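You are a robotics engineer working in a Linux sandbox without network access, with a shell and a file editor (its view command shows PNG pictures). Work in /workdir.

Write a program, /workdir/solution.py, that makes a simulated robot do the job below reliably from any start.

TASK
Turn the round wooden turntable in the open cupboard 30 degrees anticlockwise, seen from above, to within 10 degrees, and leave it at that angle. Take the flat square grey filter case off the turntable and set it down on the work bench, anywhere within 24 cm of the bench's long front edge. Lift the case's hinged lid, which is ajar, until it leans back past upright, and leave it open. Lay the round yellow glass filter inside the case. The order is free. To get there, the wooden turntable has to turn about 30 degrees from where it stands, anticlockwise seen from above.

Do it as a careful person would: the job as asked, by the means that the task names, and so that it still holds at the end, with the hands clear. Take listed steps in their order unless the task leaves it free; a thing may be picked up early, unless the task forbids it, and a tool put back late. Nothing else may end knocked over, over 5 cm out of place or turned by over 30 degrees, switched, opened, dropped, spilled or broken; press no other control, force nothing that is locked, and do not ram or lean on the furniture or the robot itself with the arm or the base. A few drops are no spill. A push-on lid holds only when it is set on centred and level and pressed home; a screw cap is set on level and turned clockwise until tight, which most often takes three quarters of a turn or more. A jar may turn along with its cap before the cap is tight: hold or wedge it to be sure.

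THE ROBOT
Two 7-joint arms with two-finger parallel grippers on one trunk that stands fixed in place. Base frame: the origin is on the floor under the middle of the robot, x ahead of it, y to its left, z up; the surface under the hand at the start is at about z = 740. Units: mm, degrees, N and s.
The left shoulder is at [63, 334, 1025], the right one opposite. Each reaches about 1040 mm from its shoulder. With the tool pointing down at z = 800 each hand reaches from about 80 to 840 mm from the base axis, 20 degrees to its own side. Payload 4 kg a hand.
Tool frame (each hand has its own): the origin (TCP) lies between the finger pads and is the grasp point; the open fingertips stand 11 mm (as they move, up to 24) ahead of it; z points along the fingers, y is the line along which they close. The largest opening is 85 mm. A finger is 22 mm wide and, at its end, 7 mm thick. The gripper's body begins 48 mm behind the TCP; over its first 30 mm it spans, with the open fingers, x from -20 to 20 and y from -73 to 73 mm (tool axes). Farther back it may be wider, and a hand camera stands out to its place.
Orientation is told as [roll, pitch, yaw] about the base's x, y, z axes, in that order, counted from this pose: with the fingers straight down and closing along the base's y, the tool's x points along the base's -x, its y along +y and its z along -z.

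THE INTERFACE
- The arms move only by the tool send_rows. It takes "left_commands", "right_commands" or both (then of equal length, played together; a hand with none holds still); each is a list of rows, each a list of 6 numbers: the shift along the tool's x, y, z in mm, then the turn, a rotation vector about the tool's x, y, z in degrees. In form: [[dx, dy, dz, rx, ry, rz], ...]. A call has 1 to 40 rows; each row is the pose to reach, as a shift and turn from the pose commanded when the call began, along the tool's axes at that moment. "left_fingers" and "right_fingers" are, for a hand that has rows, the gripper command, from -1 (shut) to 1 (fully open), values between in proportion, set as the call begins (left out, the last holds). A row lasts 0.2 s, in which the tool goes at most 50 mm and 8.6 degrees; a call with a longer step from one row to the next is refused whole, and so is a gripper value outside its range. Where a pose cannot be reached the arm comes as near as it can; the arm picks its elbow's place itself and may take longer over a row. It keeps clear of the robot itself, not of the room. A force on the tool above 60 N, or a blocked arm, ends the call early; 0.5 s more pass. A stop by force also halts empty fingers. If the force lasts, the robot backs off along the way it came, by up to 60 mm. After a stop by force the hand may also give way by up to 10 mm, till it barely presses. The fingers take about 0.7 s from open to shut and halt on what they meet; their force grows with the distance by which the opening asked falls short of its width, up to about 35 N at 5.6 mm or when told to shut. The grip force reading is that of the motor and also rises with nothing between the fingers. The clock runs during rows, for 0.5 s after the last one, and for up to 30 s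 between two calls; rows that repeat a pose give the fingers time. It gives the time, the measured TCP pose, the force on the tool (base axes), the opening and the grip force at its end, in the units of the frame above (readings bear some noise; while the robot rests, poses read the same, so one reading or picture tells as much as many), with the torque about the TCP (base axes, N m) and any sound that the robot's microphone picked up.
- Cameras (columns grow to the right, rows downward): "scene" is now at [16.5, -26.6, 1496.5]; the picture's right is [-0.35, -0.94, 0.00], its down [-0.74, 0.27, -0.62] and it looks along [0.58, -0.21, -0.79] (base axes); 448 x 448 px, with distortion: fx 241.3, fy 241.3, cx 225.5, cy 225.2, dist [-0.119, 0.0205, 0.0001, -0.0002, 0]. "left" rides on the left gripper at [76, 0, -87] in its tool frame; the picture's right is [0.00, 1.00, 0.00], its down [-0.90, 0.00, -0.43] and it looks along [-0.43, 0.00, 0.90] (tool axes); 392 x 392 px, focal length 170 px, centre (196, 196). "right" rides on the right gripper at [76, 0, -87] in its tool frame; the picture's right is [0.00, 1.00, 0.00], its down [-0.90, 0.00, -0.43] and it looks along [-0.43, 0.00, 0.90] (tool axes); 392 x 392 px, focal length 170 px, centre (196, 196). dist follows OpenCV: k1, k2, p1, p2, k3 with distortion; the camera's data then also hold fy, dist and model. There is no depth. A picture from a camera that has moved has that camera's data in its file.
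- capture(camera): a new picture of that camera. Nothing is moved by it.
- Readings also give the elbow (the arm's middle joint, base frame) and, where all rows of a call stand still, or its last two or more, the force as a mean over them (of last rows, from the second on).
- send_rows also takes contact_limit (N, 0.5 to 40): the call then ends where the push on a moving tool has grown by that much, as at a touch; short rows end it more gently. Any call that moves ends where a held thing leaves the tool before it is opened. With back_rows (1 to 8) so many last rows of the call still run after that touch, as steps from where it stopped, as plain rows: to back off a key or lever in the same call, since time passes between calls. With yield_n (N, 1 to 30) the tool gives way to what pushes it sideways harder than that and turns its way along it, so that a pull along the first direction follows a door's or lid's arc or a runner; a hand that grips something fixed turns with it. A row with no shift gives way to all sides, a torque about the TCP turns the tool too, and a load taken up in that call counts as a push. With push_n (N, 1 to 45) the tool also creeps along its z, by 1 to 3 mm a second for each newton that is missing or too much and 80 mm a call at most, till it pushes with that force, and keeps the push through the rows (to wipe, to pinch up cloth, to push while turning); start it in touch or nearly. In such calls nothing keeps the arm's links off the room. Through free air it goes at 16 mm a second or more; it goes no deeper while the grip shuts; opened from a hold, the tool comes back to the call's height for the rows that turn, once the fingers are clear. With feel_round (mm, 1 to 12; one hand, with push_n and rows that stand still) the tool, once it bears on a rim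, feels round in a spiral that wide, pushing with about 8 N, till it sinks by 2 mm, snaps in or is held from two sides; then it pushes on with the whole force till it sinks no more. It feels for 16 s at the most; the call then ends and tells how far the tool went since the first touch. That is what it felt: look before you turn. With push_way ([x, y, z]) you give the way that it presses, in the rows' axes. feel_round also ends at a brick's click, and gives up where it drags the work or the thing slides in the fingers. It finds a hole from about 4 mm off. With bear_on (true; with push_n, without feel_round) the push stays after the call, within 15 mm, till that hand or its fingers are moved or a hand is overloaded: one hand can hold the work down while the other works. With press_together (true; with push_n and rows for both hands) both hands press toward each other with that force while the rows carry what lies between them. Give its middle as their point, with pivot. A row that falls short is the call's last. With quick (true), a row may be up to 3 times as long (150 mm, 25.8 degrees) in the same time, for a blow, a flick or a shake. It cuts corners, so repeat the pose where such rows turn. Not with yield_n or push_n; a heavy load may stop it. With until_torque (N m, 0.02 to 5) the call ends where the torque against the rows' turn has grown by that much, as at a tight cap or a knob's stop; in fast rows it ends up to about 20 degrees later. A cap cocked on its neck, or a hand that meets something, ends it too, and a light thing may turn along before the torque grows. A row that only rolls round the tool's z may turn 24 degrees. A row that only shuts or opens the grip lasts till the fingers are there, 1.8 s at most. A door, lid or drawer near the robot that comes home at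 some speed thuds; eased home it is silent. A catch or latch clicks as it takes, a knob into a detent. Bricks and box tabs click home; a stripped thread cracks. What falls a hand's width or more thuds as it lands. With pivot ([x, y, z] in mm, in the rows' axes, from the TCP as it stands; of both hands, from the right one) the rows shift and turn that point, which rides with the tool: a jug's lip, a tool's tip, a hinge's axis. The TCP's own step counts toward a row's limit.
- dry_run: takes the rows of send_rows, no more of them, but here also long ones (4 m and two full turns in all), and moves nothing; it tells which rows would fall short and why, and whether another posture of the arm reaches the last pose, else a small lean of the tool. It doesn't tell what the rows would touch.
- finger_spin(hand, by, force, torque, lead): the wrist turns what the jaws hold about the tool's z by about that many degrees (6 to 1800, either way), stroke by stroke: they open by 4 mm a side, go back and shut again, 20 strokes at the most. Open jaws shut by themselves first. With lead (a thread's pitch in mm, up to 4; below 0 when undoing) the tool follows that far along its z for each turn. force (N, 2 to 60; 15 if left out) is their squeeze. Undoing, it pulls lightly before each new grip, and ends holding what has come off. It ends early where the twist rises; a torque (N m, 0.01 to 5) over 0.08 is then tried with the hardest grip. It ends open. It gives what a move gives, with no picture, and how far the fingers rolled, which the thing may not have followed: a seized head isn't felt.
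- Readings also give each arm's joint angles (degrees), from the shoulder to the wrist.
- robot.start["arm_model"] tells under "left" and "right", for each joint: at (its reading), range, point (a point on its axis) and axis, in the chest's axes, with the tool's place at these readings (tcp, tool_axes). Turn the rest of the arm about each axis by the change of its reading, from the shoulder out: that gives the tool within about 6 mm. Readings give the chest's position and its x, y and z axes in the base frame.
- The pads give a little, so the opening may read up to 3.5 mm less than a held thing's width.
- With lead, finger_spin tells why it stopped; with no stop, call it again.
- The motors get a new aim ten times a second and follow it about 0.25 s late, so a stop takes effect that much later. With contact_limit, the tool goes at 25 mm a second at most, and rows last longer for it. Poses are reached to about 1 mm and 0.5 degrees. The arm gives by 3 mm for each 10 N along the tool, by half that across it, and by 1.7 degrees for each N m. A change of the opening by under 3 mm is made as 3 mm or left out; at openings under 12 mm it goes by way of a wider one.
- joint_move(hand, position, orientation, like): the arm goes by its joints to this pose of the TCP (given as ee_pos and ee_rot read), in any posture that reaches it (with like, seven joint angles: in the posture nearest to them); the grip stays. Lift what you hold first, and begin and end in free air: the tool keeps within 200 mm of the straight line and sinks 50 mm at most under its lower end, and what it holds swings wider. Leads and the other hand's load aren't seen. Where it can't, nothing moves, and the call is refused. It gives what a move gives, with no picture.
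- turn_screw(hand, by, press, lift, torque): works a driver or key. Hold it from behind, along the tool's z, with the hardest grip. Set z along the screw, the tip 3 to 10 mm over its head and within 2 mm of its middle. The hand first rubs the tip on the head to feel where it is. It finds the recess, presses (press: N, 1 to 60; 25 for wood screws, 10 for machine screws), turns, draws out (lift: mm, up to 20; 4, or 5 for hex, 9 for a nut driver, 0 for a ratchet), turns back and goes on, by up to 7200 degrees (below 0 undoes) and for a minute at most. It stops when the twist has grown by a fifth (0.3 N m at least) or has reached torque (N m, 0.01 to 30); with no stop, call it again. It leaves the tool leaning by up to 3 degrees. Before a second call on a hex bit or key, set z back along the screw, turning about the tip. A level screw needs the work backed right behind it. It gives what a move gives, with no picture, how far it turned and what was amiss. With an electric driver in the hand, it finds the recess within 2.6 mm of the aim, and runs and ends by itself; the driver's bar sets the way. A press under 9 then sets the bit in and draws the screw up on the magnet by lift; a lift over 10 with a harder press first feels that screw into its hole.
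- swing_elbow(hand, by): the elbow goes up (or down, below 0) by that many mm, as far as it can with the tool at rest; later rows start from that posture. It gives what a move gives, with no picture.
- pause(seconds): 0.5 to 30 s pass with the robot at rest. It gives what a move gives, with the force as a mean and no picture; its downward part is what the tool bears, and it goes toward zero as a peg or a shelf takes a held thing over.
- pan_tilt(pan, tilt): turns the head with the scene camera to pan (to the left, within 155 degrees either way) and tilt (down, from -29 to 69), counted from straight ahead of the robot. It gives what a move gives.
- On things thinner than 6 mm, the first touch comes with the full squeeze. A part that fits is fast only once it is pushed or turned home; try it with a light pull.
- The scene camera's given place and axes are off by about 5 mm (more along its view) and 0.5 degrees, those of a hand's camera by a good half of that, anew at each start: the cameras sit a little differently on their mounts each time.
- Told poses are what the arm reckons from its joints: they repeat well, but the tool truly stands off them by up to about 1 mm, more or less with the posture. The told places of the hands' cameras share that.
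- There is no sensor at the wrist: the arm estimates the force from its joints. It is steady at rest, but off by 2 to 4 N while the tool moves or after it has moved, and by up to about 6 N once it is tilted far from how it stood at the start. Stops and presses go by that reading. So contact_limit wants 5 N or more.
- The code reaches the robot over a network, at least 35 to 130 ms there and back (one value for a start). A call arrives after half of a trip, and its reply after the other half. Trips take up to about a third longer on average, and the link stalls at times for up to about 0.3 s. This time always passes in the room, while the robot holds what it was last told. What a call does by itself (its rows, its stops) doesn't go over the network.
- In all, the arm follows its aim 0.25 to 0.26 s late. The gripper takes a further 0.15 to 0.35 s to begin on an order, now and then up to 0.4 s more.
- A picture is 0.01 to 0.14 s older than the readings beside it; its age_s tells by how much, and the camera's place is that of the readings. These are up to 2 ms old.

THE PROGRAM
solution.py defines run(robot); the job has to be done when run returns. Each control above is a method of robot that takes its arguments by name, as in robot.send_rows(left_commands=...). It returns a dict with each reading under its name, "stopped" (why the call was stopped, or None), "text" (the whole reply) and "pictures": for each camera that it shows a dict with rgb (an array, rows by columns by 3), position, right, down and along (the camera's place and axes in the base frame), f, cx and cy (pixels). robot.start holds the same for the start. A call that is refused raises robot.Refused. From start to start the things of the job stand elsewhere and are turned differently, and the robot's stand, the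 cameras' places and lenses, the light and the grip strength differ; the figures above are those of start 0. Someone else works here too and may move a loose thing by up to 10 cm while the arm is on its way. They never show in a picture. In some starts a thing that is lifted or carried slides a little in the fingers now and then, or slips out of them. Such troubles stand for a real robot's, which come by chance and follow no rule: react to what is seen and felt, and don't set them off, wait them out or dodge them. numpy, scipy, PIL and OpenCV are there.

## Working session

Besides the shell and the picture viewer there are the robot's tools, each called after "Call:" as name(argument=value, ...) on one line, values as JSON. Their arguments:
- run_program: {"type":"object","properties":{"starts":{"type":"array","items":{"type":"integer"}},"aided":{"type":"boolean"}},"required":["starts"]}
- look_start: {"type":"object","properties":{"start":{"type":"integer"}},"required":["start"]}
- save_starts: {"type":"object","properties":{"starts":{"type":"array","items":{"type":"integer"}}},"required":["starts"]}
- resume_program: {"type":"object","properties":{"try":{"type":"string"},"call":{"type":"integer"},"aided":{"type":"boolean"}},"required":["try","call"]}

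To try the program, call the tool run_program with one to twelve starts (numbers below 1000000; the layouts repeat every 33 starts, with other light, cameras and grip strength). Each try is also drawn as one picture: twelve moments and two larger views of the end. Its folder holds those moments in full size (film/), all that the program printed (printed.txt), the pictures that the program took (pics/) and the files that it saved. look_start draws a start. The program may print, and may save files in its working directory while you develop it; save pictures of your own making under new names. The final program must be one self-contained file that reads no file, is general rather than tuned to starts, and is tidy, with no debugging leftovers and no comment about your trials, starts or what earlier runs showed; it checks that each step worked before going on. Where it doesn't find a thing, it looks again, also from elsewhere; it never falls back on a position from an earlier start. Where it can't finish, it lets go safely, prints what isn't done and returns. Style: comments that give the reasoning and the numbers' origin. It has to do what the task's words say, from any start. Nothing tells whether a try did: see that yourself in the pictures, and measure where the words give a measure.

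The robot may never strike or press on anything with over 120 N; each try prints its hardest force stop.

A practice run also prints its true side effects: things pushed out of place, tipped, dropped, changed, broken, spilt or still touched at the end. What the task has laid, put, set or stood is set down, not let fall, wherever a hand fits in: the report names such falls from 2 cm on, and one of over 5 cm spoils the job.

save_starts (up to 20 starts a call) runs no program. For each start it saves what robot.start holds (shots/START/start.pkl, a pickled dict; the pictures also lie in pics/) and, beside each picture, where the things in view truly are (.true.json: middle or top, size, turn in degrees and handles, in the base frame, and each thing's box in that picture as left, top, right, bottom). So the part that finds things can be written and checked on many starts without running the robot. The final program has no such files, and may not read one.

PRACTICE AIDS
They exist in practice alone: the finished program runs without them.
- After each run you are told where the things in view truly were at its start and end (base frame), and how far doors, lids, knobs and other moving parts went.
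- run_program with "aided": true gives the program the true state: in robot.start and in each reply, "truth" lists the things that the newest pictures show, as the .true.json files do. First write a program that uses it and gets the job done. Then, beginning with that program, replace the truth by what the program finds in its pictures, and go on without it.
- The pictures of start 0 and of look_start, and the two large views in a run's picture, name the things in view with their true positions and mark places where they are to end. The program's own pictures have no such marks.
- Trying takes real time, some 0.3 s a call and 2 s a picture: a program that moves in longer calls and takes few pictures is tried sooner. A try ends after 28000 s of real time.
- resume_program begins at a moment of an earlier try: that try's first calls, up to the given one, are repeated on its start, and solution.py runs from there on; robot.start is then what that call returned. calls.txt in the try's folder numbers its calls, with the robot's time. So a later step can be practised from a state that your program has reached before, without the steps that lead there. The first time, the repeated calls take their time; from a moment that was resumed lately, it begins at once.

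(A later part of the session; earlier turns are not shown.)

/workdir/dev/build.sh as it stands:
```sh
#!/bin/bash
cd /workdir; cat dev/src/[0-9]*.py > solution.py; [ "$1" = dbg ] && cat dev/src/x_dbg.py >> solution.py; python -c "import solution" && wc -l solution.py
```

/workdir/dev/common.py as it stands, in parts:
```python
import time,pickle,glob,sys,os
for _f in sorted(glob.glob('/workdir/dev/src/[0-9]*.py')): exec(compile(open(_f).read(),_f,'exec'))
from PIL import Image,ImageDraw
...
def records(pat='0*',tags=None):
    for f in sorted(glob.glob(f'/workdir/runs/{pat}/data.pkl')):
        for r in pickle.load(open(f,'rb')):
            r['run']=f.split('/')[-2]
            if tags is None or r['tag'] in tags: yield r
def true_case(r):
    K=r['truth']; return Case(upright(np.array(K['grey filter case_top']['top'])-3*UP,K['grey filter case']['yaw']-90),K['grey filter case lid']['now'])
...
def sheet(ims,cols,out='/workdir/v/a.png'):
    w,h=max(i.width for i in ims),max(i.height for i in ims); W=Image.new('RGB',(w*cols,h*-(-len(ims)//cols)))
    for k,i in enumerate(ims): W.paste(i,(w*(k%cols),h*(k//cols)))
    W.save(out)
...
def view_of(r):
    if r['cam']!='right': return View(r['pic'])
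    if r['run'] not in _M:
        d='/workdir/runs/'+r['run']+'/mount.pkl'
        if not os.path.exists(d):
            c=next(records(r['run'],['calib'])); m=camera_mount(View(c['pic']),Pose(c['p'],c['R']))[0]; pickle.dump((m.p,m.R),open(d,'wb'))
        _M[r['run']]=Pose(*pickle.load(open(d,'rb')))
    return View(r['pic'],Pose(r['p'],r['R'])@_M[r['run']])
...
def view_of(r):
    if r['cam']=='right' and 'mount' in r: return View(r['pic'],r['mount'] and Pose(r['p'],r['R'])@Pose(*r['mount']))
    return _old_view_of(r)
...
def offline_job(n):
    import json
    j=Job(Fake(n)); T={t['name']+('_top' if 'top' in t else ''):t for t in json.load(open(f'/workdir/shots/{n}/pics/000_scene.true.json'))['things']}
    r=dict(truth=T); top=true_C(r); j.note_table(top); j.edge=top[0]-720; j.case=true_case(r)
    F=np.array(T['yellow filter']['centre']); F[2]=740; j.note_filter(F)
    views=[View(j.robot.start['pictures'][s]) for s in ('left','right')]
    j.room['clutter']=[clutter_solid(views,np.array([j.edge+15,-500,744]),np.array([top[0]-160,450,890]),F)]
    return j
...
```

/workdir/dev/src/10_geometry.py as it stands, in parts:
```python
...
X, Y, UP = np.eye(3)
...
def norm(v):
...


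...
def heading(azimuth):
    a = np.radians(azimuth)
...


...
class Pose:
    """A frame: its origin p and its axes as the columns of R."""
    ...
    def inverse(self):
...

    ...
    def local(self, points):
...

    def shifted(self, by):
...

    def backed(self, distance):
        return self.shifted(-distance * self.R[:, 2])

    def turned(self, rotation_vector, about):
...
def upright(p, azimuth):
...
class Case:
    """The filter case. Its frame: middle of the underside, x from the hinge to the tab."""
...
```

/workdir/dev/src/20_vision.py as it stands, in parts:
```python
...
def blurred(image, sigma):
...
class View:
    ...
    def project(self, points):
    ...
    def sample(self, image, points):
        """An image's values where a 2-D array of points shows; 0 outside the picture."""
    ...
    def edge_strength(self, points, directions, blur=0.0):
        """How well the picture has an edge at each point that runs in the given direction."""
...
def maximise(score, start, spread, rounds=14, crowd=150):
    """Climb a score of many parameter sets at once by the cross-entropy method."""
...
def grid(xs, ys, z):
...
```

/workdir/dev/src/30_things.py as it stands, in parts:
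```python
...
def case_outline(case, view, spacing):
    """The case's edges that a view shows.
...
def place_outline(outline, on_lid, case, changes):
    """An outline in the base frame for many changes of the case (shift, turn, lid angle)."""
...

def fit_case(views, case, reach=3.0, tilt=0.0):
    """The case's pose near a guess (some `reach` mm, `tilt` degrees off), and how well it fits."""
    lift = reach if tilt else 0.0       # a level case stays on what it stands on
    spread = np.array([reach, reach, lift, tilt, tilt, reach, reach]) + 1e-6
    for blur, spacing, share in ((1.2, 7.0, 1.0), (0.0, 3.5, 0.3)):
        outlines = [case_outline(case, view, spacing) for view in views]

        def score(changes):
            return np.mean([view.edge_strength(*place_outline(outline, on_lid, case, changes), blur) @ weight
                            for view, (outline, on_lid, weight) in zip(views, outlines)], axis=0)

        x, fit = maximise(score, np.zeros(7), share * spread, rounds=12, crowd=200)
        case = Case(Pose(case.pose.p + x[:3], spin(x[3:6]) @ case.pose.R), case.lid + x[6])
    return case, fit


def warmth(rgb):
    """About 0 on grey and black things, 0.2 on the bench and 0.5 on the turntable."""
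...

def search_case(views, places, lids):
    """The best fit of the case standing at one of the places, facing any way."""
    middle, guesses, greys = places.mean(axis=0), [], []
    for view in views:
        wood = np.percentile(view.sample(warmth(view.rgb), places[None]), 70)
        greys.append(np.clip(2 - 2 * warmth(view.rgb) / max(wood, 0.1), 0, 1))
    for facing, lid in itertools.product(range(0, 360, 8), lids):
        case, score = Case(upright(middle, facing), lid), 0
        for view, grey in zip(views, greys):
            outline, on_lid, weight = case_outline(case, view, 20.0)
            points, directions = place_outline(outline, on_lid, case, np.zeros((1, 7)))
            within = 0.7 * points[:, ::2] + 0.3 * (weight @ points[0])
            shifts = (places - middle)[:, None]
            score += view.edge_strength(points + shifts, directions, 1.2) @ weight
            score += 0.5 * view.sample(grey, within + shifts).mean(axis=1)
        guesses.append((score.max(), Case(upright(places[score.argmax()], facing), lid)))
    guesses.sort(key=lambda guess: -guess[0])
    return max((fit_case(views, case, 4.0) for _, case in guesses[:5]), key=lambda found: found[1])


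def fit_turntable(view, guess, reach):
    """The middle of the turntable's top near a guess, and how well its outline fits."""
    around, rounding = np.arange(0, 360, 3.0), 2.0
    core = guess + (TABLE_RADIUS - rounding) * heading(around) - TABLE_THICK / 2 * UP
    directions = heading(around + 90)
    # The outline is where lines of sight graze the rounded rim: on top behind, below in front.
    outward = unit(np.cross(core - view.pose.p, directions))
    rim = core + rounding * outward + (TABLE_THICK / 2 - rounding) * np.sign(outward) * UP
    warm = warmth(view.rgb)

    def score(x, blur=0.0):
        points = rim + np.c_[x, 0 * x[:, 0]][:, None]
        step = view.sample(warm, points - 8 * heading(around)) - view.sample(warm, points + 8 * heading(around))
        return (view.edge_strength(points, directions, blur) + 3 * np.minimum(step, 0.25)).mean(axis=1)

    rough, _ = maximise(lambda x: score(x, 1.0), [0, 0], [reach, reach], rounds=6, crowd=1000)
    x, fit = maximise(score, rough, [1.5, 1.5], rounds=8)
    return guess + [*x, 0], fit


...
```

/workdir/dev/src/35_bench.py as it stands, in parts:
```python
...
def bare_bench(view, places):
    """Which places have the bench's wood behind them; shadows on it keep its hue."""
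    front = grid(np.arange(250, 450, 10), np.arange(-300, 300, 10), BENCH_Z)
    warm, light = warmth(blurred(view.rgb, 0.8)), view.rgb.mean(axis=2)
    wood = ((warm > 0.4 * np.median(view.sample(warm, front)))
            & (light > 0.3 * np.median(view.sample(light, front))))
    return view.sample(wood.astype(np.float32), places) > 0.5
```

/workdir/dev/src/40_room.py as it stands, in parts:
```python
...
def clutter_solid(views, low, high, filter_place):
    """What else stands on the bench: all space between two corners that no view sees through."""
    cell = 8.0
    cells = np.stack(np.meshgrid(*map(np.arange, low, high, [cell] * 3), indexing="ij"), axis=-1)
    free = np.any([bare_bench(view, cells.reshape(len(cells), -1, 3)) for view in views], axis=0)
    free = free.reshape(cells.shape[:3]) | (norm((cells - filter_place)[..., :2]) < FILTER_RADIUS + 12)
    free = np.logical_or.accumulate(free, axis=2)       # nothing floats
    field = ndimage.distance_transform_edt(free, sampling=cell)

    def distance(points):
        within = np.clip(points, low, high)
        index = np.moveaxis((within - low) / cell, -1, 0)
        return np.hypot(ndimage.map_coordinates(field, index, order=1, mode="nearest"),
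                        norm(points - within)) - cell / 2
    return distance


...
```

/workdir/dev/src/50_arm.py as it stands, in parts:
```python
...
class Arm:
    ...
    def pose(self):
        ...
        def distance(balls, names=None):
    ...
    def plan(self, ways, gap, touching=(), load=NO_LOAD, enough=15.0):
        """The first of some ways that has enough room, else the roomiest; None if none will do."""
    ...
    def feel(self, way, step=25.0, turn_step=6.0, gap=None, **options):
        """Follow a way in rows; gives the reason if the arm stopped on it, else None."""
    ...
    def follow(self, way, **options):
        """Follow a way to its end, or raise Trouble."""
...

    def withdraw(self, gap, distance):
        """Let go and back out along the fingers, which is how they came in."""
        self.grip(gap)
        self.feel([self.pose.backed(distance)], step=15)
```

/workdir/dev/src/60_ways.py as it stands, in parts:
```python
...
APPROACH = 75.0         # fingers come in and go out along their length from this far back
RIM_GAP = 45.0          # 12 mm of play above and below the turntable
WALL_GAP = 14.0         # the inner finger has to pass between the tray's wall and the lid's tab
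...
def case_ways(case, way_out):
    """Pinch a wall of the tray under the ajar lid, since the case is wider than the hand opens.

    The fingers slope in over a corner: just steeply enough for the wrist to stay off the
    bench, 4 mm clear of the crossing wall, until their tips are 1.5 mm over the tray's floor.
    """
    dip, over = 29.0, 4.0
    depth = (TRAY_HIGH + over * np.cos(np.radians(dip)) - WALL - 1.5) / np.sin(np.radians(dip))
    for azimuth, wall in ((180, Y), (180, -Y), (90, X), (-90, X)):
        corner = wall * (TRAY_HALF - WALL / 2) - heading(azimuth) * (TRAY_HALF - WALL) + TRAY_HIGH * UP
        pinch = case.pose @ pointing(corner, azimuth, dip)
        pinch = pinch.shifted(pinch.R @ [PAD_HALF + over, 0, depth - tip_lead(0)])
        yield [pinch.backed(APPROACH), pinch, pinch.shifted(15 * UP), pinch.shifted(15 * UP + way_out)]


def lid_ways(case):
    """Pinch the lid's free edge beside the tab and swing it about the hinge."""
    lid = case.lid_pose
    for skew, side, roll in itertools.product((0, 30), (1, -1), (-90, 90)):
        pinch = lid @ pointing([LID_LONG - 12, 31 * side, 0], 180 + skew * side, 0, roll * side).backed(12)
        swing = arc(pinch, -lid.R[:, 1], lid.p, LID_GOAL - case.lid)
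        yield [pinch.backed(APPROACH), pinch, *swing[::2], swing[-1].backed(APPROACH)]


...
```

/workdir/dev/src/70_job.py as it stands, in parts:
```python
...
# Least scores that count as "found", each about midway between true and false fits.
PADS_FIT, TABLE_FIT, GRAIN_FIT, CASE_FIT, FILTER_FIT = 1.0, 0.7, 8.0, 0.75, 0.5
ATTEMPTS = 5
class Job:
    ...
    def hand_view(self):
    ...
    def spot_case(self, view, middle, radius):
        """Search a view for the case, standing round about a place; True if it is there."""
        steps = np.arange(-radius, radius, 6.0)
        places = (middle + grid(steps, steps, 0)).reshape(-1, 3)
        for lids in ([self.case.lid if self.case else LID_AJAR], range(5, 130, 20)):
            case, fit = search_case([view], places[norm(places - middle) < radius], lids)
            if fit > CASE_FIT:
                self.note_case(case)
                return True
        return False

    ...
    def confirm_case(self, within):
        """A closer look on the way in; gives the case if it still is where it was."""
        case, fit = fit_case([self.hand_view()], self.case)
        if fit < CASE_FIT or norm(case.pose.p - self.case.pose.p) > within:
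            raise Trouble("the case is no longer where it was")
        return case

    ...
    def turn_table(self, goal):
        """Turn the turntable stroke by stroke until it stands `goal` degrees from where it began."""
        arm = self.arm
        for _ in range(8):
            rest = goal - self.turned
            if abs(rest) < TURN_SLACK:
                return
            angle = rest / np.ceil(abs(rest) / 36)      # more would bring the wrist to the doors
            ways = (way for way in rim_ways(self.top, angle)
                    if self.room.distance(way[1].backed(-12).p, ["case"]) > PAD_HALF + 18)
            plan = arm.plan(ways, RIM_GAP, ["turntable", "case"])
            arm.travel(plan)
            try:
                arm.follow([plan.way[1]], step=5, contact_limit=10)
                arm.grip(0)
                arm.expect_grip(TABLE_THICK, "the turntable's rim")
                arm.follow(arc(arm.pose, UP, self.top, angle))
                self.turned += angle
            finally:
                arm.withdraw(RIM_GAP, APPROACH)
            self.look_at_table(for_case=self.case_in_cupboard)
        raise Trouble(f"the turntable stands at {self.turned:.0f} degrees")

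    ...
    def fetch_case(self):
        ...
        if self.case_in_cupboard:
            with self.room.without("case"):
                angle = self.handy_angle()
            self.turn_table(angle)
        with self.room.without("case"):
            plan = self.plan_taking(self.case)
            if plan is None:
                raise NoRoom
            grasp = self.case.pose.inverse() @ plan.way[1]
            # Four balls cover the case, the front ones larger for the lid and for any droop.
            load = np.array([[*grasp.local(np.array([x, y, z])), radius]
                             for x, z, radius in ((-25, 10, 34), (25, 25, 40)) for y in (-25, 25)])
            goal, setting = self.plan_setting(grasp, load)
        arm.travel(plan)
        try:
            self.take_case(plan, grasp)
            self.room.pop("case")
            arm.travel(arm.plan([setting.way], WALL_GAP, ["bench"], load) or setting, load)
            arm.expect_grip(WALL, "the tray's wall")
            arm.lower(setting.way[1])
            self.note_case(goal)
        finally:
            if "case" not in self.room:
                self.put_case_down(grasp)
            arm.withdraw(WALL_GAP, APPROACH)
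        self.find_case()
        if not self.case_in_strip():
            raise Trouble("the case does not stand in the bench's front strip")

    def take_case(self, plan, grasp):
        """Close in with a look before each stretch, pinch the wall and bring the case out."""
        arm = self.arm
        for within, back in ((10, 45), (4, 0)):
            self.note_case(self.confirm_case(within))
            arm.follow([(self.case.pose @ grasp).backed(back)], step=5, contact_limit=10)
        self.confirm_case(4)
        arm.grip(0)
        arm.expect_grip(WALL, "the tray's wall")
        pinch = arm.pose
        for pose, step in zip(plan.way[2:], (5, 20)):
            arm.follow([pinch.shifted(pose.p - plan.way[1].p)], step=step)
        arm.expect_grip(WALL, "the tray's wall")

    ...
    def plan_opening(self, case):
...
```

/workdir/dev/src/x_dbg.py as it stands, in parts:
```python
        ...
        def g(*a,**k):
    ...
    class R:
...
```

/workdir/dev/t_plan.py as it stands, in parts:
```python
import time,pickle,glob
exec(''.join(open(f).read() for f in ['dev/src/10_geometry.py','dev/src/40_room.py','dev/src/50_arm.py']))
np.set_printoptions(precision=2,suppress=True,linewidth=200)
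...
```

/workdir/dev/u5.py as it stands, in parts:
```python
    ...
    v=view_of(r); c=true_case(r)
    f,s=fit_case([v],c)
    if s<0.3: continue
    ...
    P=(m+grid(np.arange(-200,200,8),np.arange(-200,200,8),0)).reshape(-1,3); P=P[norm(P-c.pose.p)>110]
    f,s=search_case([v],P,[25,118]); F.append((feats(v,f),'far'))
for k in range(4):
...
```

```bash
cd /workdir && python - <<'E'
def sub(f,*pairs):
    s=open('/workdir/dev/src/'+f).read()
    for a,b in pairs:
        assert s.count(a)==1,(f,a,s.count(a))
        s=s.replace(a,b)
    open('/workdir/dev/src/'+f,'w').write(s)
import inspect
open('/workdir/dev/ed.py','w').write('''def sub(f,*pairs):
    s=open('/workdir/dev/src/'+f).read()
    for a,b in pairs:
        assert s.count(a)==1,(f,a,s.count(a))
        s=s.replace(a,b)
    open('/workdir/dev/src/'+f,'w').write(s)
def cut(f,a,b,new):
    s=open('/workdir/dev/src/'+f).read(); i=s.index(a); j=s.index(b,i+1) if b else len(s)
    open('/workdir/dev/src/'+f,'w').write(s[:i]+new+s[j:])
''')
sub('30_things.py',
('''        def score(changes):
            return np.mean([view.edge_strength(*place_outline(outline, on_lid, case, changes), blur) @ weight
                            for view, (outline, on_lid, weight) in zip(views, outlines)], axis=0)

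        x, fit = maximise(score, np.zeros(7), share * spread, rounds=12, crowd=200)
''','''        def score(changes, cap=np.inf):
            strength = view.edge_strength(*place_outline(outline, on_lid, case, changes), blur)
            return np.minimum(strength, cap) @ weight

        x, _ = maximise(score, np.zeros(7), share * spread, rounds=12, crowd=200)
        fit = score(x[None], cap=1.0)[0]    # a few strong edges must not make up for missing ones
'''),
("        outlines = [case_outline(case, view, spacing) for view in views]\n","        outline, on_lid, weight = case_outline(case, view, spacing)\n"),
("def fit_case(views, case","def fit_case(view, case"))
exec(open('/workdir/dev/ed.py').read())
cut('30_things.py','def search_case(','def fit_turntable(','''def search_case(view, places, lids):
    """The best fit of the case standing at one of the places, facing any way."""
    middle, warm, guesses = places.mean(axis=0), warmth(view.rgb), []
    shifts = (places - middle)[:, None]
    wood = max(np.percentile(view.sample(warm, places[None]), 70), 0.1)
    grey = np.clip(2 - 2 * warm / wood, 0, 1)
    for facing, lid in itertools.product(range(0, 360, 8), lids):
        case = Case(upright(middle, facing), lid)
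        outline, on_lid, weight = case_outline(case, view, 20.0)
        points, directions = place_outline(outline, on_lid, case, np.zeros((1, 7)))
        within = 0.7 * points[:, ::2] + 0.3 * (weight @ points[0])
        score = (np.minimum(view.edge_strength(points + shifts, directions, 1.2), 1.0) @ weight
                 + 0.3 * view.sample(grey, within + shifts).mean(axis=1))
        guesses.append((Case(upright(places[score.argmax()], facing), lid), score.max()))
    guesses.sort(key=itemgetter(1))
    return max((fit_case(view, case, 4.0) for case, _ in guesses[-6:]), key=itemgetter(1))


''')
sub('35_bench.py',
('''    return view.sample(wood.astype(np.float32), places) > 0.5''',
'''    # Shiny things mirror the wood in streaks; shrinking the wood by 3 pixels wipes those out.
    return view.sample(ndimage.binary_erosion(wood, iterations=3).astype(np.float32), places) > 0.5'''),
("warm, light = warmth(blurred(view.rgb, 0.8)), view.rgb.mean(axis=2)","smooth = blurred(view.rgb, 1.0)\n    warm, light = warmth(smooth), smooth.mean(axis=2)"))
sub('70_job.py',
("1.0, 0.7, 8.0, 0.75, 0.5","1.0, 0.7, 8.0, 0.56, 0.5"),
("search_case([view], places[norm(places - middle) < radius], lids)","search_case(view, places, lids)"),
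("        for lids in ([self","        places = places[(norm(places - middle) < radius) & (places[:, 0] > self.edge + 25)]\n        for lids in ([self"),
("            if fit > CASE_FIT:\n","            if fit > CASE_FIT and -5 < case.lid < 130:\n"),
("fit_case([self.hand_view()], self.case)","fit_case(self.hand_view(), self.case)"),
("grasp = self.case.pose.inverse() @ plan.way[1]","grasp = self.case.pose.inverse() @ plan.way[3]"),
("            arm.withdraw(WALL_GAP, APPROACH)","            arm.withdraw(WALL_GAP, APPROACH, ceiling=plan.way[0].p[2])"),
('''        arm = self.arm
        for within, back in ((10, 45), (4, 0)):''','''        arm = self.arm
        arm.follow([plan.way[1]], step=15)
        for within, back in ((10, CASE_NEAR), (4, 0)):'''),
("zip(plan.way[2:], (5, 20))","zip(plan.way[4:], (5, 20))"),("pinch.shifted(pose.p - plan.way[1].p)","pinch.shifted(pose.p - plan.way[3].p)"),
)
sub('10_geometry.py',('''    def backed(self, distance):
        return self.shifted(-distance * self.R[:, 2])
''','''    def backed(self, distance, ceiling=np.inf):
        """Moved back along its own z, though to no greater height than the ceiling."""
        return Pose(np.minimum(self.p - distance * self.R[:, 2], [np.inf, np.inf, ceiling]), self.R)
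'''))
sub('50_arm.py',('''    def withdraw(self, gap, distance):''','''    def withdraw(self, gap, distance, ceiling=np.inf):'''),
("self.feel([self.pose.backed(distance)], step=15)","self.feel([self.pose.backed(distance * k / 5, ceiling) for k in range(1, 6)])"))
sub('60_ways.py',("        yield [pinch.backed(APPROACH), pinch, pinch.shifted(15 * UP), pinch.shifted(15 * UP + way_out)]",
'''        near, lifted = pinch.backed(CASE_NEAR), pinch.shifted(15 * UP)
        before = near.backed(45, ceiling=near.p[2])     # level, or the camera meets the cupboard's top
        yield [before.shifted(way_out / 2), before, near, pinch, lifted, lifted.shifted(way_out)]'''),
("RIM_GAP = 45.0 ","CASE_NEAR = 45.0        # from here the fingertips have 15 mm to go to the tray\nRIM_GAP = 45.0 "))
E
sed -i 's/fit_case(\[v\]/fit_case(v/g; s/search_case(\[v\]/search_case(v/g' dev/u*.py
cat > dev/u4.py <<'E'
exec(open('/workdir/dev/common.py').read())
ims=[]
for n in range(0,33,2):
    j=offline_job(n); o=j.top-[910,-190,983]
    P=grid(np.arange(200,700,2.5),np.arange(-450,400,2.5),0)+o; H=sum((j.room.distance(P+z*UP,['clutter'])<0)*10 for z in range(745,900,10))
    im=Image.fromarray((H*1.3+40*(H>0)).astype(np.uint8)).convert('RGB'); d=ImageDraw.Draw(im); worst=[]
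    for x,y,rad,top in ((482,68,39,845),(480,-70,33,803),(572,0,38,833)):
        d.ellipse([(y+450-rad)/2.5,(x-200-rad)/2.5,(y+450+rad)/2.5,(x-200+rad)/2.5],outline=(255,0,0))
        worst.append(j.room.distance(o+[x,y,top-3]+rad*heading(np.arange(0,360,20)),['clutter']).max().round())
    ims.append(im); print(n,np.array(worst),end=' ')
sheet(ims[:16],4)
for r in list(records('013_start0'))[7:17]:
    v=view_of(r); c=true_case(r); m=r['p']+130*r['R'][:,2]; m[2]=740
    P=(m+grid(np.arange(-200,200,8),np.arange(-200,200,8),0)).reshape(-1,3); P=P[P[:,0]>215]
    f,s=search_case(v,P[norm(P-c.pose.p)>110],[25,118]); g,t=search_case(v,P,[c.lid]); print('\nfalse',round(s,2),'true',round(t,2),g.pose.p-c.pose.p,end='')
E
python dev/u4.py
```

```text
0 [ 9. 10. 12.] 2 [16. 18. 17.] 4 [18. 15. 16.] 6 [10.  7.  5.] 8 [15. 14.  9.] 10 [12.  8.  9.] 12 [13.  7. 11.] 14 [15. 13. 19.] 16 [17. 13. 12.] 18 [11. 10.  6.] 20 [10. 15.  9.] 22 [14. 16. 15.] 24 [9. 7. 8.] 26 [10. 15.  9.] 28 [15. 10. 12.] 30 [12.  9.  9.] 32 [10.  8.  9.] 
false 0.33 true 0.78 [-1.64 -0.67 -0.  ]
false 0.73 true 0.39 [567.04 302.09   0.  ]
false 0.34 true 0.77 [-1.19 -0.52  0.  ]
false 0.68 true 0.74 [-0.42 -0.63 -0.  ]
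false 0.6 true 0.75 [-0.75  0.48  0.  ]
false 0.34 true 0.42 [ 9.28 79.97  0.  ]
false 0.36 true 0.32 [-89.53  57.19  -0.  ]
false 0.4 true 0.4 [-95.09 -51.27  -0.  ]
false 0.26 true 0.35 [-2.07 -4.32 -0.  ]
false 0.3 true 0.49 [-1.55  0.09 -0.  ]
```

View /workdir/v/a.png

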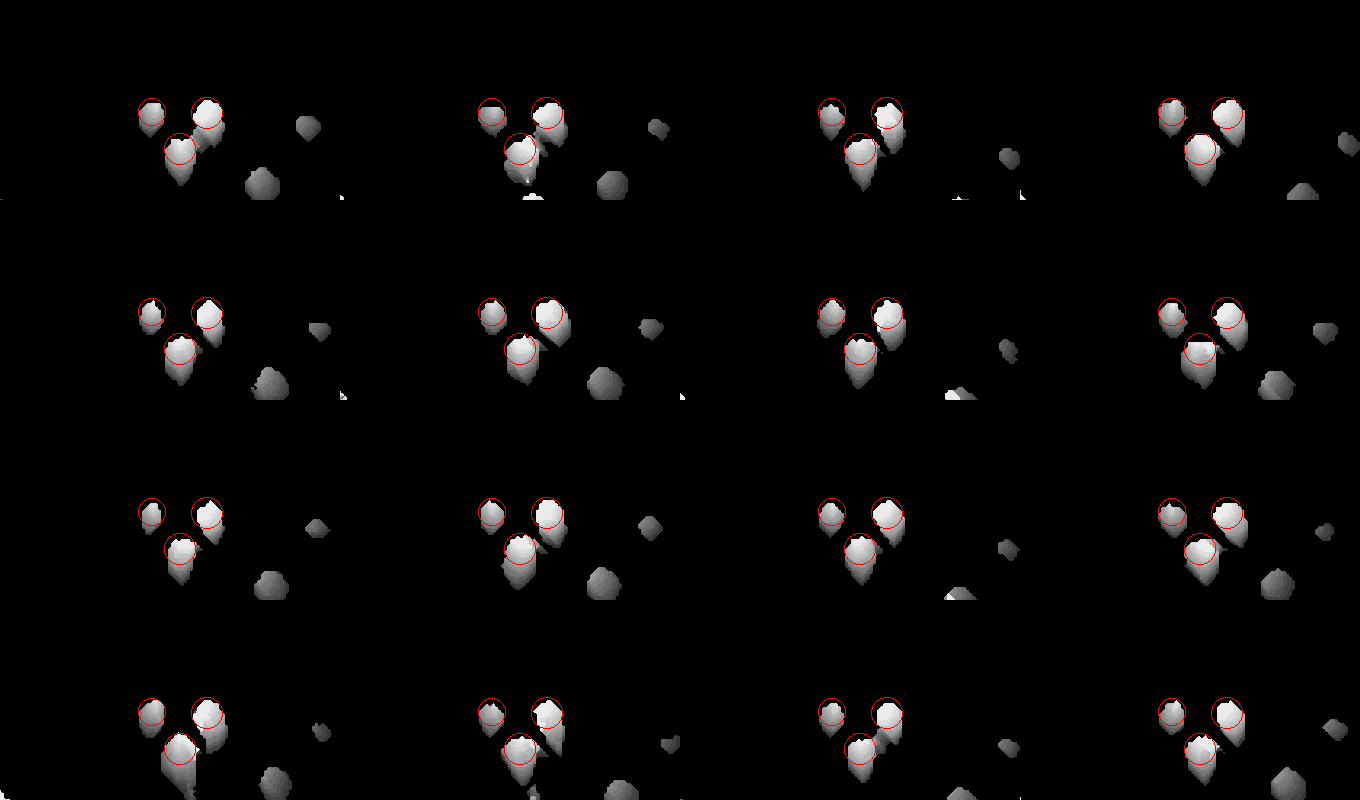

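```bash
cd /workdir && python - <<'E'
exec(open('/workdir/dev/ed.py').read())
sub('40_room.py',('''    free = np.logical_or.accumulate(free, axis=2)       # nothing floats
''','''    # Nothing floats, though a lens overhangs its foot by up to two cells.
    free |= ndimage.minimum_filter(np.logical_or.accumulate(free, axis=2), size=(5, 5, 1))
'''))
sub('70_job.py',('''PADS_FIT, TABLE_FIT, GRAIN_FIT, CASE_FIT, FILTER_FIT = 1.0, 0.7, 8.0, 0.56, 0.5
''','''PADS_FIT, TABLE_FIT, GRAIN_FIT, FILTER_FIT = 1.0, 0.7, 8.0, 0.5
CASE_FIT, CASE_SEARCH_FIT = 0.52, 0.62      # a wide search turns up better false fits
'''),("if fit > CASE_FIT and -5","if fit > CASE_SEARCH_FIT and -5"))
E
sed -i '/^for r in list/,$d' dev/u4.py; python dev/u4.py; dev/build.sh dbg
```

```text
0 [-2. -0.  5.] 2 [4. 5. 5.] 4 [-0.  2.  4.] 6 [3. 2. 5.] 8 [-0. -0.  4.] 10 [0. 0. 3.] 12 [0. 1. 6.] 14 [2. 2. 4.] 16 [-0.  2.  2.] 18 [-0. -1.  1.] 20 [ 4. -0.  3.] 22 [2. 2. 3.] 24 [1. 3. 8.] 26 [-1. -0.  2.] 28 [-0.  1.  3.] 30 [-0.  2.  4.] 32 [-0.  3.  6.] 1291 solution.py
```

Call:
run_program(starts=[4,16,31], aided=true)

```text
start 4: the program ran to its end; ended at 240 s after 97 calls; force stops 0; side effects: none; picture: runs/014_start4/film.png
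truly, at the start (base frame, mm): wooden turntable middle [960.0, -240.0, 973.0], turned to -0.0 degrees (shut 0.0, open 360.0); grey filter case middle [884.0, -135.0, 990.0], turned -135.0 degrees; bench front strip top [365.0, -50.0, 740.0], turned -90.0 degrees; grey filter case lid middle [888.0, -138.0, 1020.0], turned to 24.6 degrees (shut 0.0, open 125.0); yellow filter middle [414.0, 63.0, 743.0], turned -134.0 degrees; grey filter case top [885.0, -135.0, 986.0], turned -135.0 degrees; wide-angle lens front cap middle [532.0, 18.0, 841.0], turned -70.0 degrees; wide-angle lens focus ring middle [532.0, 18.0, 804.0], turned to 0.0 degrees (shut 0.0, open 120.0); wide-angle lens middle [532.0, 18.0, 792.0], turned -70.0 degrees
truly, at the end (base frame, mm): wooden turntable middle [960.0, -239.0, 973.0], turned to 30.6 degrees (shut 0.0, open 360.0); grey filter case middle [380.0, -266.0, 747.0], turned 180.0 degrees; bench front strip top [365.0, -50.0, 740.0], turned -90.0 degrees; grey filter case lid middle [380.0, -340.0, 797.0], turned to 118.5 degrees (shut 0.0, open 125.0); yellow filter middle [383.0, -272.0, 747.0], turned -135.0 degrees; grey filter case top [380.0, -267.0, 743.0], turned 180.0 degrees; right cupboard door middle [696.0, -505.0, 990.0], turned to 128.0 degrees (shut 0.0, open 128.0)
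truly, parts that move: wooden turntable turns from 0 (shut) to 360 (open) degrees: -0 at the start, -0 to 30.6 on the way, 30.6 at the end; grey filter case lid turns from 0 (shut) to 125 (open) degrees: 24.6 at the start, 24.4 to 118.5 on the way, 118.5 at the end; wide-angle lens focus ring turns from 0 (shut) to 120 (open) degrees: 0 at the start, 0 to 0 on the way, 0 at the end; cupboard wing latch turns from 0 (shut) to 90 (open) degrees: 90 at the start, 90 to 90 on the way, 90 at the end; right cupboard door turns from 0 (shut) to 128 (open) degrees: 128 at the start, 128 to 128 on the way, 128 at the end; ultra-wide lens focus ring turns from 0 (shut) to 120 (open) degrees: 0 at the start, 0 to 0 on the way, 0 at the end; reportage lens focus ring turns from 0 (shut) to 120 (open) degrees: 0 at the start, 0 to 0 on the way, 0 at the end; portrait lens focus ring turns from 0 (shut) to 120 (open) degrees: 0 at the start, 0 to 0 on the way, 0 at the end
laying the filter in the case: the case does not stand open in the bench's front strip
Done: turntable at 30 degrees, lid at 121 degrees.

start 16: the program ran to its end; ended at 224 s after 58 calls; force stops 0; side effects: none; picture: runs/014_start16/film.png
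truly, at the start (base frame, mm): wooden turntable middle [910.0, -190.0, 973.0], turned to -0.0 degrees (shut 0.0, open 360.0); grey filter case middle [832.0, -114.0, 990.0], turned 45.0 degrees; bench front strip top [315.0, 0.0, 740.0], turned -90.0 degrees; grey filter case lid middle [828.0, -110.0, 1020.0], turned to 24.6 degrees (shut 0.0, open 125.0); yellow filter middle [360.0, 55.0, 743.0], turned -128.0 degrees; grey filter case top [831.0, -113.0, 986.0], turned 45.0 degrees; wide-angle lens front cap middle [482.0, 68.0, 841.0], turned -70.0 degrees; wide-angle lens focus ring middle [482.0, 68.0, 804.0], turned to 0.0 degrees (shut 0.0, open 120.0); wide-angle lens middle [482.0, 68.0, 792.0], turned -70.0 degrees
truly, at the end (base frame, mm): wooden turntable middle [910.0, -190.0, 973.0], turned to 31.0 degrees (shut 0.0, open 360.0); grey filter case middle [804.0, -164.0, 990.0], turned 76.0 degrees; bench front strip top [315.0, 0.0, 740.0], turned -90.0 degrees; grey filter case lid middle [799.0, -163.0, 1020.0], turned to 24.5 degrees (shut 0.0, open 125.0); yellow filter middle [360.0, 55.0, 743.0], turned -128.0 degrees; grey filter case top [803.0, -164.0, 986.0], turned 76.0 degrees; cupboard wing latch middle [540.0, -545.0, 1172.0], turned to 90.0 degrees (shut 0.0, open 90.0); right cupboard door middle [646.0, -455.0, 990.0], turned to 128.0 degrees (shut 0.0, open 128.0)
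truly, parts that move: wooden turntable turns from 0 (shut) to 360 (open) degrees: -0 at the start, -14.2 to 31 on the way, 31 at the end; grey filter case lid turns from 0 (shut) to 125 (open) degrees: 24.6 at the start, 24.5 to 24.6 on the way, 24.5 at the end; wide-angle lens focus ring turns from 0 (shut) to 120 (open) degrees: 0 at the start, 0 to 0 on the way, 0 at the end; right cupboard door turns from 0 (shut) to 128 (open) degrees: 128 at the start, 128 to 128 on the way, 128 at the end; cupboard wing latch turns from 0 (shut) to 90 (open) degrees: 90 at the start, 90 to 90 on the way, 90 at the end; ultra-wide lens focus ring turns from 0 (shut) to 120 (open) degrees: 0 at the start, 0 to 0 on the way, 0 at the end; telephoto lens aperture ring turns from 0 (shut) to 51 (open) degrees: 0 at the start, 0 to 0 on the way, 0 at the end; macro lens aperture ring turns from 0 (shut) to 60 (open) degrees: 0 at the start, 0 to 0 on the way, 0 at the end
setting the case on the bench: there is no free place for the case
setting the case on the bench: there is no free place for the case
setting the case on the bench: there is no free place for the case
setting the case on the bench: there is no free place for the case
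setting the case on the bench: there is no free place for the case
opening the lid: the case is not on the bench
opening the lid: the case is not on the bench
opening the lid: the case is not on the bench
opening the lid: the case is not on the bench
opening the lid: the case is not on the bench
laying the filter in the case: the case does not stand open in the bench's front strip
laying the filter in the case: the case does not stand open in the bench's front strip
laying the filter in the case: the case does not stand open in the bench's front strip
laying the filter in the case: the case does not stand open in the bench's front strip
laying the filter in the case: the case does not stand open in the bench's front strip
Not done: setting the case on the bench, opening the lid, laying the filter in the case

start 31: the program ran to its end; ended at 248 s after 105 calls; force stops 0; side effects: none; picture: runs/014_start31/film.png
truly, at the start (base frame, mm): wooden turntable middle [960.0, -190.0, 973.0], turned to -0.0 degrees (shut 0.0, open 360.0); grey filter case middle [896.0, -121.0, 990.0], turned -85.0 degrees; bench front strip top [365.0, 0.0, 740.0], turned -90.0 degrees; grey filter case lid middle [901.0, -121.0, 1020.0], turned to 24.6 degrees (shut 0.0, open 125.0); yellow filter middle [405.0, 62.0, 743.0], turned -3.0 degrees; grey filter case top [897.0, -121.0, 986.0], turned -85.0 degrees; wide-angle lens front cap middle [532.0, 68.0, 841.0], turned -70.0 degrees; wide-angle lens focus ring middle [532.0, 68.0, 804.0], turned to 0.0 degrees (shut 0.0, open 120.0)
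truly, at the end (base frame, mm): wooden turntable middle [961.0, -190.0, 973.0], turned to 29.8 degrees (shut 0.0, open 360.0); grey filter case middle [374.0, -266.0, 747.0], turned -180.0 degrees; bench front strip top [365.0, 0.0, 740.0], turned -90.0 degrees; grey filter case lid middle [374.0, -340.0, 798.0], turned to 118.3 degrees (shut 0.0, open 125.0); yellow filter middle [375.0, -264.0, 747.0], turned -3.0 degrees; grey filter case top [374.0, -267.0, 743.0], turned -180.0 degrees; cupboard wing latch middle [590.0, -545.0, 1172.0], turned to 90.0 degrees (shut 0.0, open 90.0); right cupboard door middle [696.0, -455.0, 990.0], turned to 128.0 degrees (shut 0.0, open 128.0)
truly, parts that move: wooden turntable turns from 0 (shut) to 360 (open) degrees: -0 at the start, -0 to 29.8 on the way, 29.8 at the end; grey filter case lid turns from 0 (shut) to 125 (open) degrees: 24.6 at the start, 23.9 to 118.3 on the way, 118.3 at the end; wide-angle lens focus ring turns from 0 (shut) to 120 (open) degrees: 0 at the start, 0 to 0 on the way, 0 at the end; right cupboard door turns from 0 (shut) to 128 (open) degrees: 128 at the start, 128 to 128 on the way, 128 at the end; cupboard wing latch turns from 0 (shut) to 90 (open) degrees: 90 at the start, 90 to 90 on the way, 90 at the end; ultra-wide lens focus ring turns from 0 (shut) to 120 (open) degrees: 0 at the start, 0 to 0 on the way, 0 at the end; left cupboard door turns from 0 (shut) to 125 (open) degrees: 0 at the start, 0 to 0 on the way, 0 at the end; macro lens aperture ring turns from 0 (shut) to 60 (open) degrees: 0 at the start, 0 to 0 on the way, 0 at the end
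Done: turntable at 30 degrees, lid at 119 degrees.
```

```bash
cd /workdir && cat > dev/lg.sh <<'E'
#!/bin/bash
# lg.sh run pattern before after
grep -m${5:-1} -B${3:-5} -A${4:-5} -- "$2" /workdir/runs/$1/log.txt | sed 's/ q\[[^]]*\] *$//; s/stopped in row \([0-9]*\) (right hand): the force on the tool changed.*tool got/TOUCH\1/; s/view_from\///; s/\/hand_view//; s/\.0\([],]\)/\1/g; s/  */ /g; s/ None / /' | cut -c1-190
E
chmod +x dev/lg.sh; dev/lg.sh 014_start4 'does not stand open' 5 42
cat > dev/u4.py <<'E'
exec(open('/workdir/dev/common.py').read())
j=offline_job(16); c0=Case(upright([0,0,0],0),25)
for k,way in enumerate(case_ways(c0,0*X)):
    grasp=way[3]; load=np.array([[*grasp.local(np.array([x, y, z])), radius] for x, z, radius in ((-25, 10, 34), (25, 25, 40)) for y in (-25, 25)])
    if k<2: continue
    for y in (-420,-270,-120):
        row=[]
        for f in range(-180,180,30):
            down=upright([j.edge+135,y,740],f)@grasp; P=j.arm.plan([[down.shifted(70*UP),down,down.backed(75)]],14,['bench'],load); row.append(round(P.spare) if P else -1)
        print('grasp',k,y,row)
for y in (-420,-270,-120):
    print('lid',y,[round(P.spare) if P else -1 for P in (j.plan_opening(Case(upright([j.edge+135,y,740],f),25)) for f in range(-180,180,30))])
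E
python dev/u4.py
```

```text
 [34] feel t205.6 [ 383.7 -270.4 865.4] gap 85.3 F[-0.5, -0.4, -1]
 [34] travel t208.6 [ 459.4 -301. 859.8] gap 85.3 F[-0.6, 1.8, -0.7]
PIC 19 filter_inside/find_case [[960, -239, 973], 30.6] [[380, -266, 747], 180, 0] [118.5] [[383, -272, 747], 0]
 [37] search_case Case([ 381.2 -266.6 740. ] f0.6 l87.2) 0.58 
 [48] search_case Case([ 281. -282.5 740. ] f-0.0 l43.9) 0.66 
laying the filter in the case: the case does not stand open in the bench's front strip
 [48] plan Plan([ 349.5 -234.6 859.6] z[-0.5 -0.4 -0.8] q[ -3. 54. -48. 94. -150. -91. -23.] sp39) 
 [48] travel t225.1 [ 349.2 -234.8 860.3] gap 85.3 F[-0.5, -2.3, -0.8]
PIC 20 filter_inside/find_case [[960, -239, 973], 30.6] [[380, -266, 747], 180, 0] [118.5] [[383, -272, 747], 0]
 [50] search_case Case([ 379.4 -361.4 740. ] f-90.6 l58.8) 0.58 
 [57] search_case Case([ 380. -265.4 740. ] f89.6 l120.8) 0.73 
PIC 21 attempt/lay_filter/filter_inside [[960, -239, 973], 30.6] [[380, -266, 747], 180, 0] [118.5] [[383, -272, 747], 0]
 [57] find_filter [ 383. -270.4 743. ] 0.89 
 [57] plan Plan([ 335.9 -404.1 1208.4] z[-0. 0. -1.] q[ -94. 17. -105. 78. -163. -106. -48.] sp9) 
 [57] travel t239.7 [ 336.1 -404.3 1208.3] gap 85.3 F[0.1, -0.2, -1.7]
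Done: turntable at 30 degrees, lid at 121 degrees.
grasp 2 -420 [14, -1, -1, -1, 1, 18, 18, -1, -1, -1, 18, 4]
grasp 2 -270 [18, -1, -1, -1, -1, 2, 18, -1, -1, -1, -1, -1]
grasp 2 -120 [11, 18, -1, -1, -1, -1, 16, 16, -1, -1, -1, -1]
grasp 3 -420 [18, 18, -1, -1, 18, 18, 18, -1, -1, -1, -1, 18]
grasp 3 -270 [18, -1, -1, 0, 2, -1, 14, 18, -1, -1, -1, -1]
grasp 3 -120 [-1, 18, 18, -1, -1, -1, 4, 18, -1, -1, -1, -1]
lid -420 [-1, -1, 15, 14, -1, -1, -1, -1, 14, 15, -1, -1]
lid -270 [-1, 3, 10, 15, -1, -1, -1, -1, -1, 15, 1, 10]
lid -120 [-1, -1, -1, 9, 10, -1, -1, -1, -1, -1, 15, -1]
```

```bash
cd /workdir && cat > dev/u4.py <<'E'
exec(open('/workdir/dev/common.py').read())
n=int(sys.argv[1]); j=offline_job(n); c0=Case(upright([0,0,0],0),25); print(n,j.top)
W=list(case_ways(c0,0*X))
for x in (135,160):
  for y in (-570,-520,-470,-420,-370,-270,-170,-70):
    row=[]
    for f in range(-180,180,15):
        goal=upright([j.edge+x,y,740],f); L=0
        for k in (2,3):
            grasp=W[k][3]; load=np.array([[*grasp.local(np.array([x, y, z])), radius] for x, z, radius in ((-25, 10, 34), (25, 25, 40)) for y in (-25, 25)])
            down=goal@grasp; P=j.arm.plan([[down.shifted(70*UP),down,down.backed(75)]],14,['bench'],load)
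            if P:
                if L==0: L=j.plan_opening(Case(goal,25))
                if L: row.append(f'g{k}:{f}({P.spare:.0f},{L.spare:.0f})')
    print(x,y,*row)
E
(python dev/u4.py 16 > /tmp/a.txt & python dev/u4.py 23 > /tmp/b.txt; wait); cat /tmp/a.txt /tmp/b.txt
```

```text
16 [ 910. -190.  983.]
135 -570 g2:150(18,3) g3:150(18,3)
135 -520 g2:165(18,10) g3:165(18,10)
135 -470 g3:-150(4,7) g2:165(18,0) g3:165(18,0)
135 -420 g3:-135(2,7) g2:105(12,1)
135 -370 g3:-75(7,13) g2:105(6,8) g3:150(4,7)
135 -270
135 -170
135 -70
160 -570 g2:150(18,0) g3:150(18,0)
160 -520 g2:165(18,4) g3:165(18,4)
160 -470 g2:105(1,2)
160 -420 g2:105(4,1)
160 -370 g3:150(7,10)
160 -270
160 -170
160 -70
23 [ 910. -190.  983.]
135 -570 g2:150(18,3) g3:150(18,3)
135 -520 g2:165(18,10) g3:165(18,10)
135 -470 g3:-150(4,7) g2:165(18,0) g3:165(18,0)
135 -420 g3:-135(2,7) g2:105(12,1)
135 -370 g3:-75(7,13) g2:105(6,8) g3:150(4,7)
135 -270
135 -170
135 -70
160 -570 g2:150(18,0) g3:150(18,0)
160 -520 g2:165(18,4) g3:165(18,4)
160 -470 g2:105(1,2)
160 -420 g2:105(4,1)
160 -370 g3:150(7,10)
160 -270
160 -170 g3:-105(9,1)
160 -70
```

```bash
cd /workdir && python - <<'E'
exec(open('/workdir/dev/ed.py').read())
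sub('60_ways.py',("product((0, 30), (1, -1), (-90, 90))","product((0, 25, 45), (1, -1), (-90, 90))"))
E
sed -i 's/for x in (135,160)/for x in (135,)/' dev/u4.py; time (python dev/u4.py 16 > /tmp/a.txt & python dev/u4.py 31 > /tmp/b.txt; wait); cat /tmp/a.txt /tmp/b.txt
cat > dev/u1.py <<'E'
exec(open('/workdir/dev/common.py').read())
ims=[]; R=list(records('014_start4'))
for k,c in ((19,Case(upright([281,-282.5,740],0),43.9)),(20,Case(upright([379.4,-361.4,740],-90.6),58.8)),(18,None)):
    r=R[k]; v=view_of(r); c=c or true_case(r); o,l,w=case_outline(c,v,5); P=place_outline(o,l,c,np.zeros((1,7)))[0][0]
    im=Image.fromarray(v.rgb.astype(np.uint8)); d=ImageDraw.Draw(im)
    for u,w in v.project(P): d.point([u,w],fill=(0,255,0))
    ims.append(im); print(r['tag'],fit_case(v,true_case(r))[1])
sheet(ims,3)
E
python dev/u1.py
```

```text
16 [ 910. -190.  983.]
135 -570 g2:135(18,6) g3:135(18,6)
135 -520 g2:150(18,6) g3:150(18,6) g2:165(18,6) g3:165(18,6)
135 -470 g3:-150(4,7) g2:150(18,6) g3:150(18,6) g2:165(18,6) g3:165(18,6)
135 -420 g3:-135(2,7) g2:105(12,1) g2:150(4,6) g3:150(18,6) g2:165(18,5) g3:165(18,5)
135 -370 g3:-75(7,1) g2:105(1,8) g2:135(18,5) g3:150(4,6) g2:165(18,6) g3:165(18,6)
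135 -270
135 -170 g2:-150(18,6)
135 -70
31 [ 960. -190.  983.]
135 -570 g3:105(3,2) g2:135(18,6) g3:135(18,6)
135 -520 g2:150(18,6) g3:150(18,6) g2:165(18,1) g3:165(18,1)
135 -470 g2:150(18,6) g3:150(18,6) g2:165(18,6) g3:165(18,6)
135 -420 g3:-150(10,0) g2:150(4,3) g3:150(18,3) g2:165(18,6) g3:165(18,6)
135 -370 g3:150(10,7) g2:165(18,6) g3:165(18,6)
135 -270 g2:-150(18,3)
135 -170 g2:-150(18,6)
135 -70
filter_inside/find_case/view_from/hand_view 0.6475501089591464
filter_inside/find_case/view_from/hand_view 0.7323893626647419
attempt/lay_filter/place_filter/hand_view 0.4851013446275094
real	1m7.798s
user	2m13.787s
sys	0m0.128s
```

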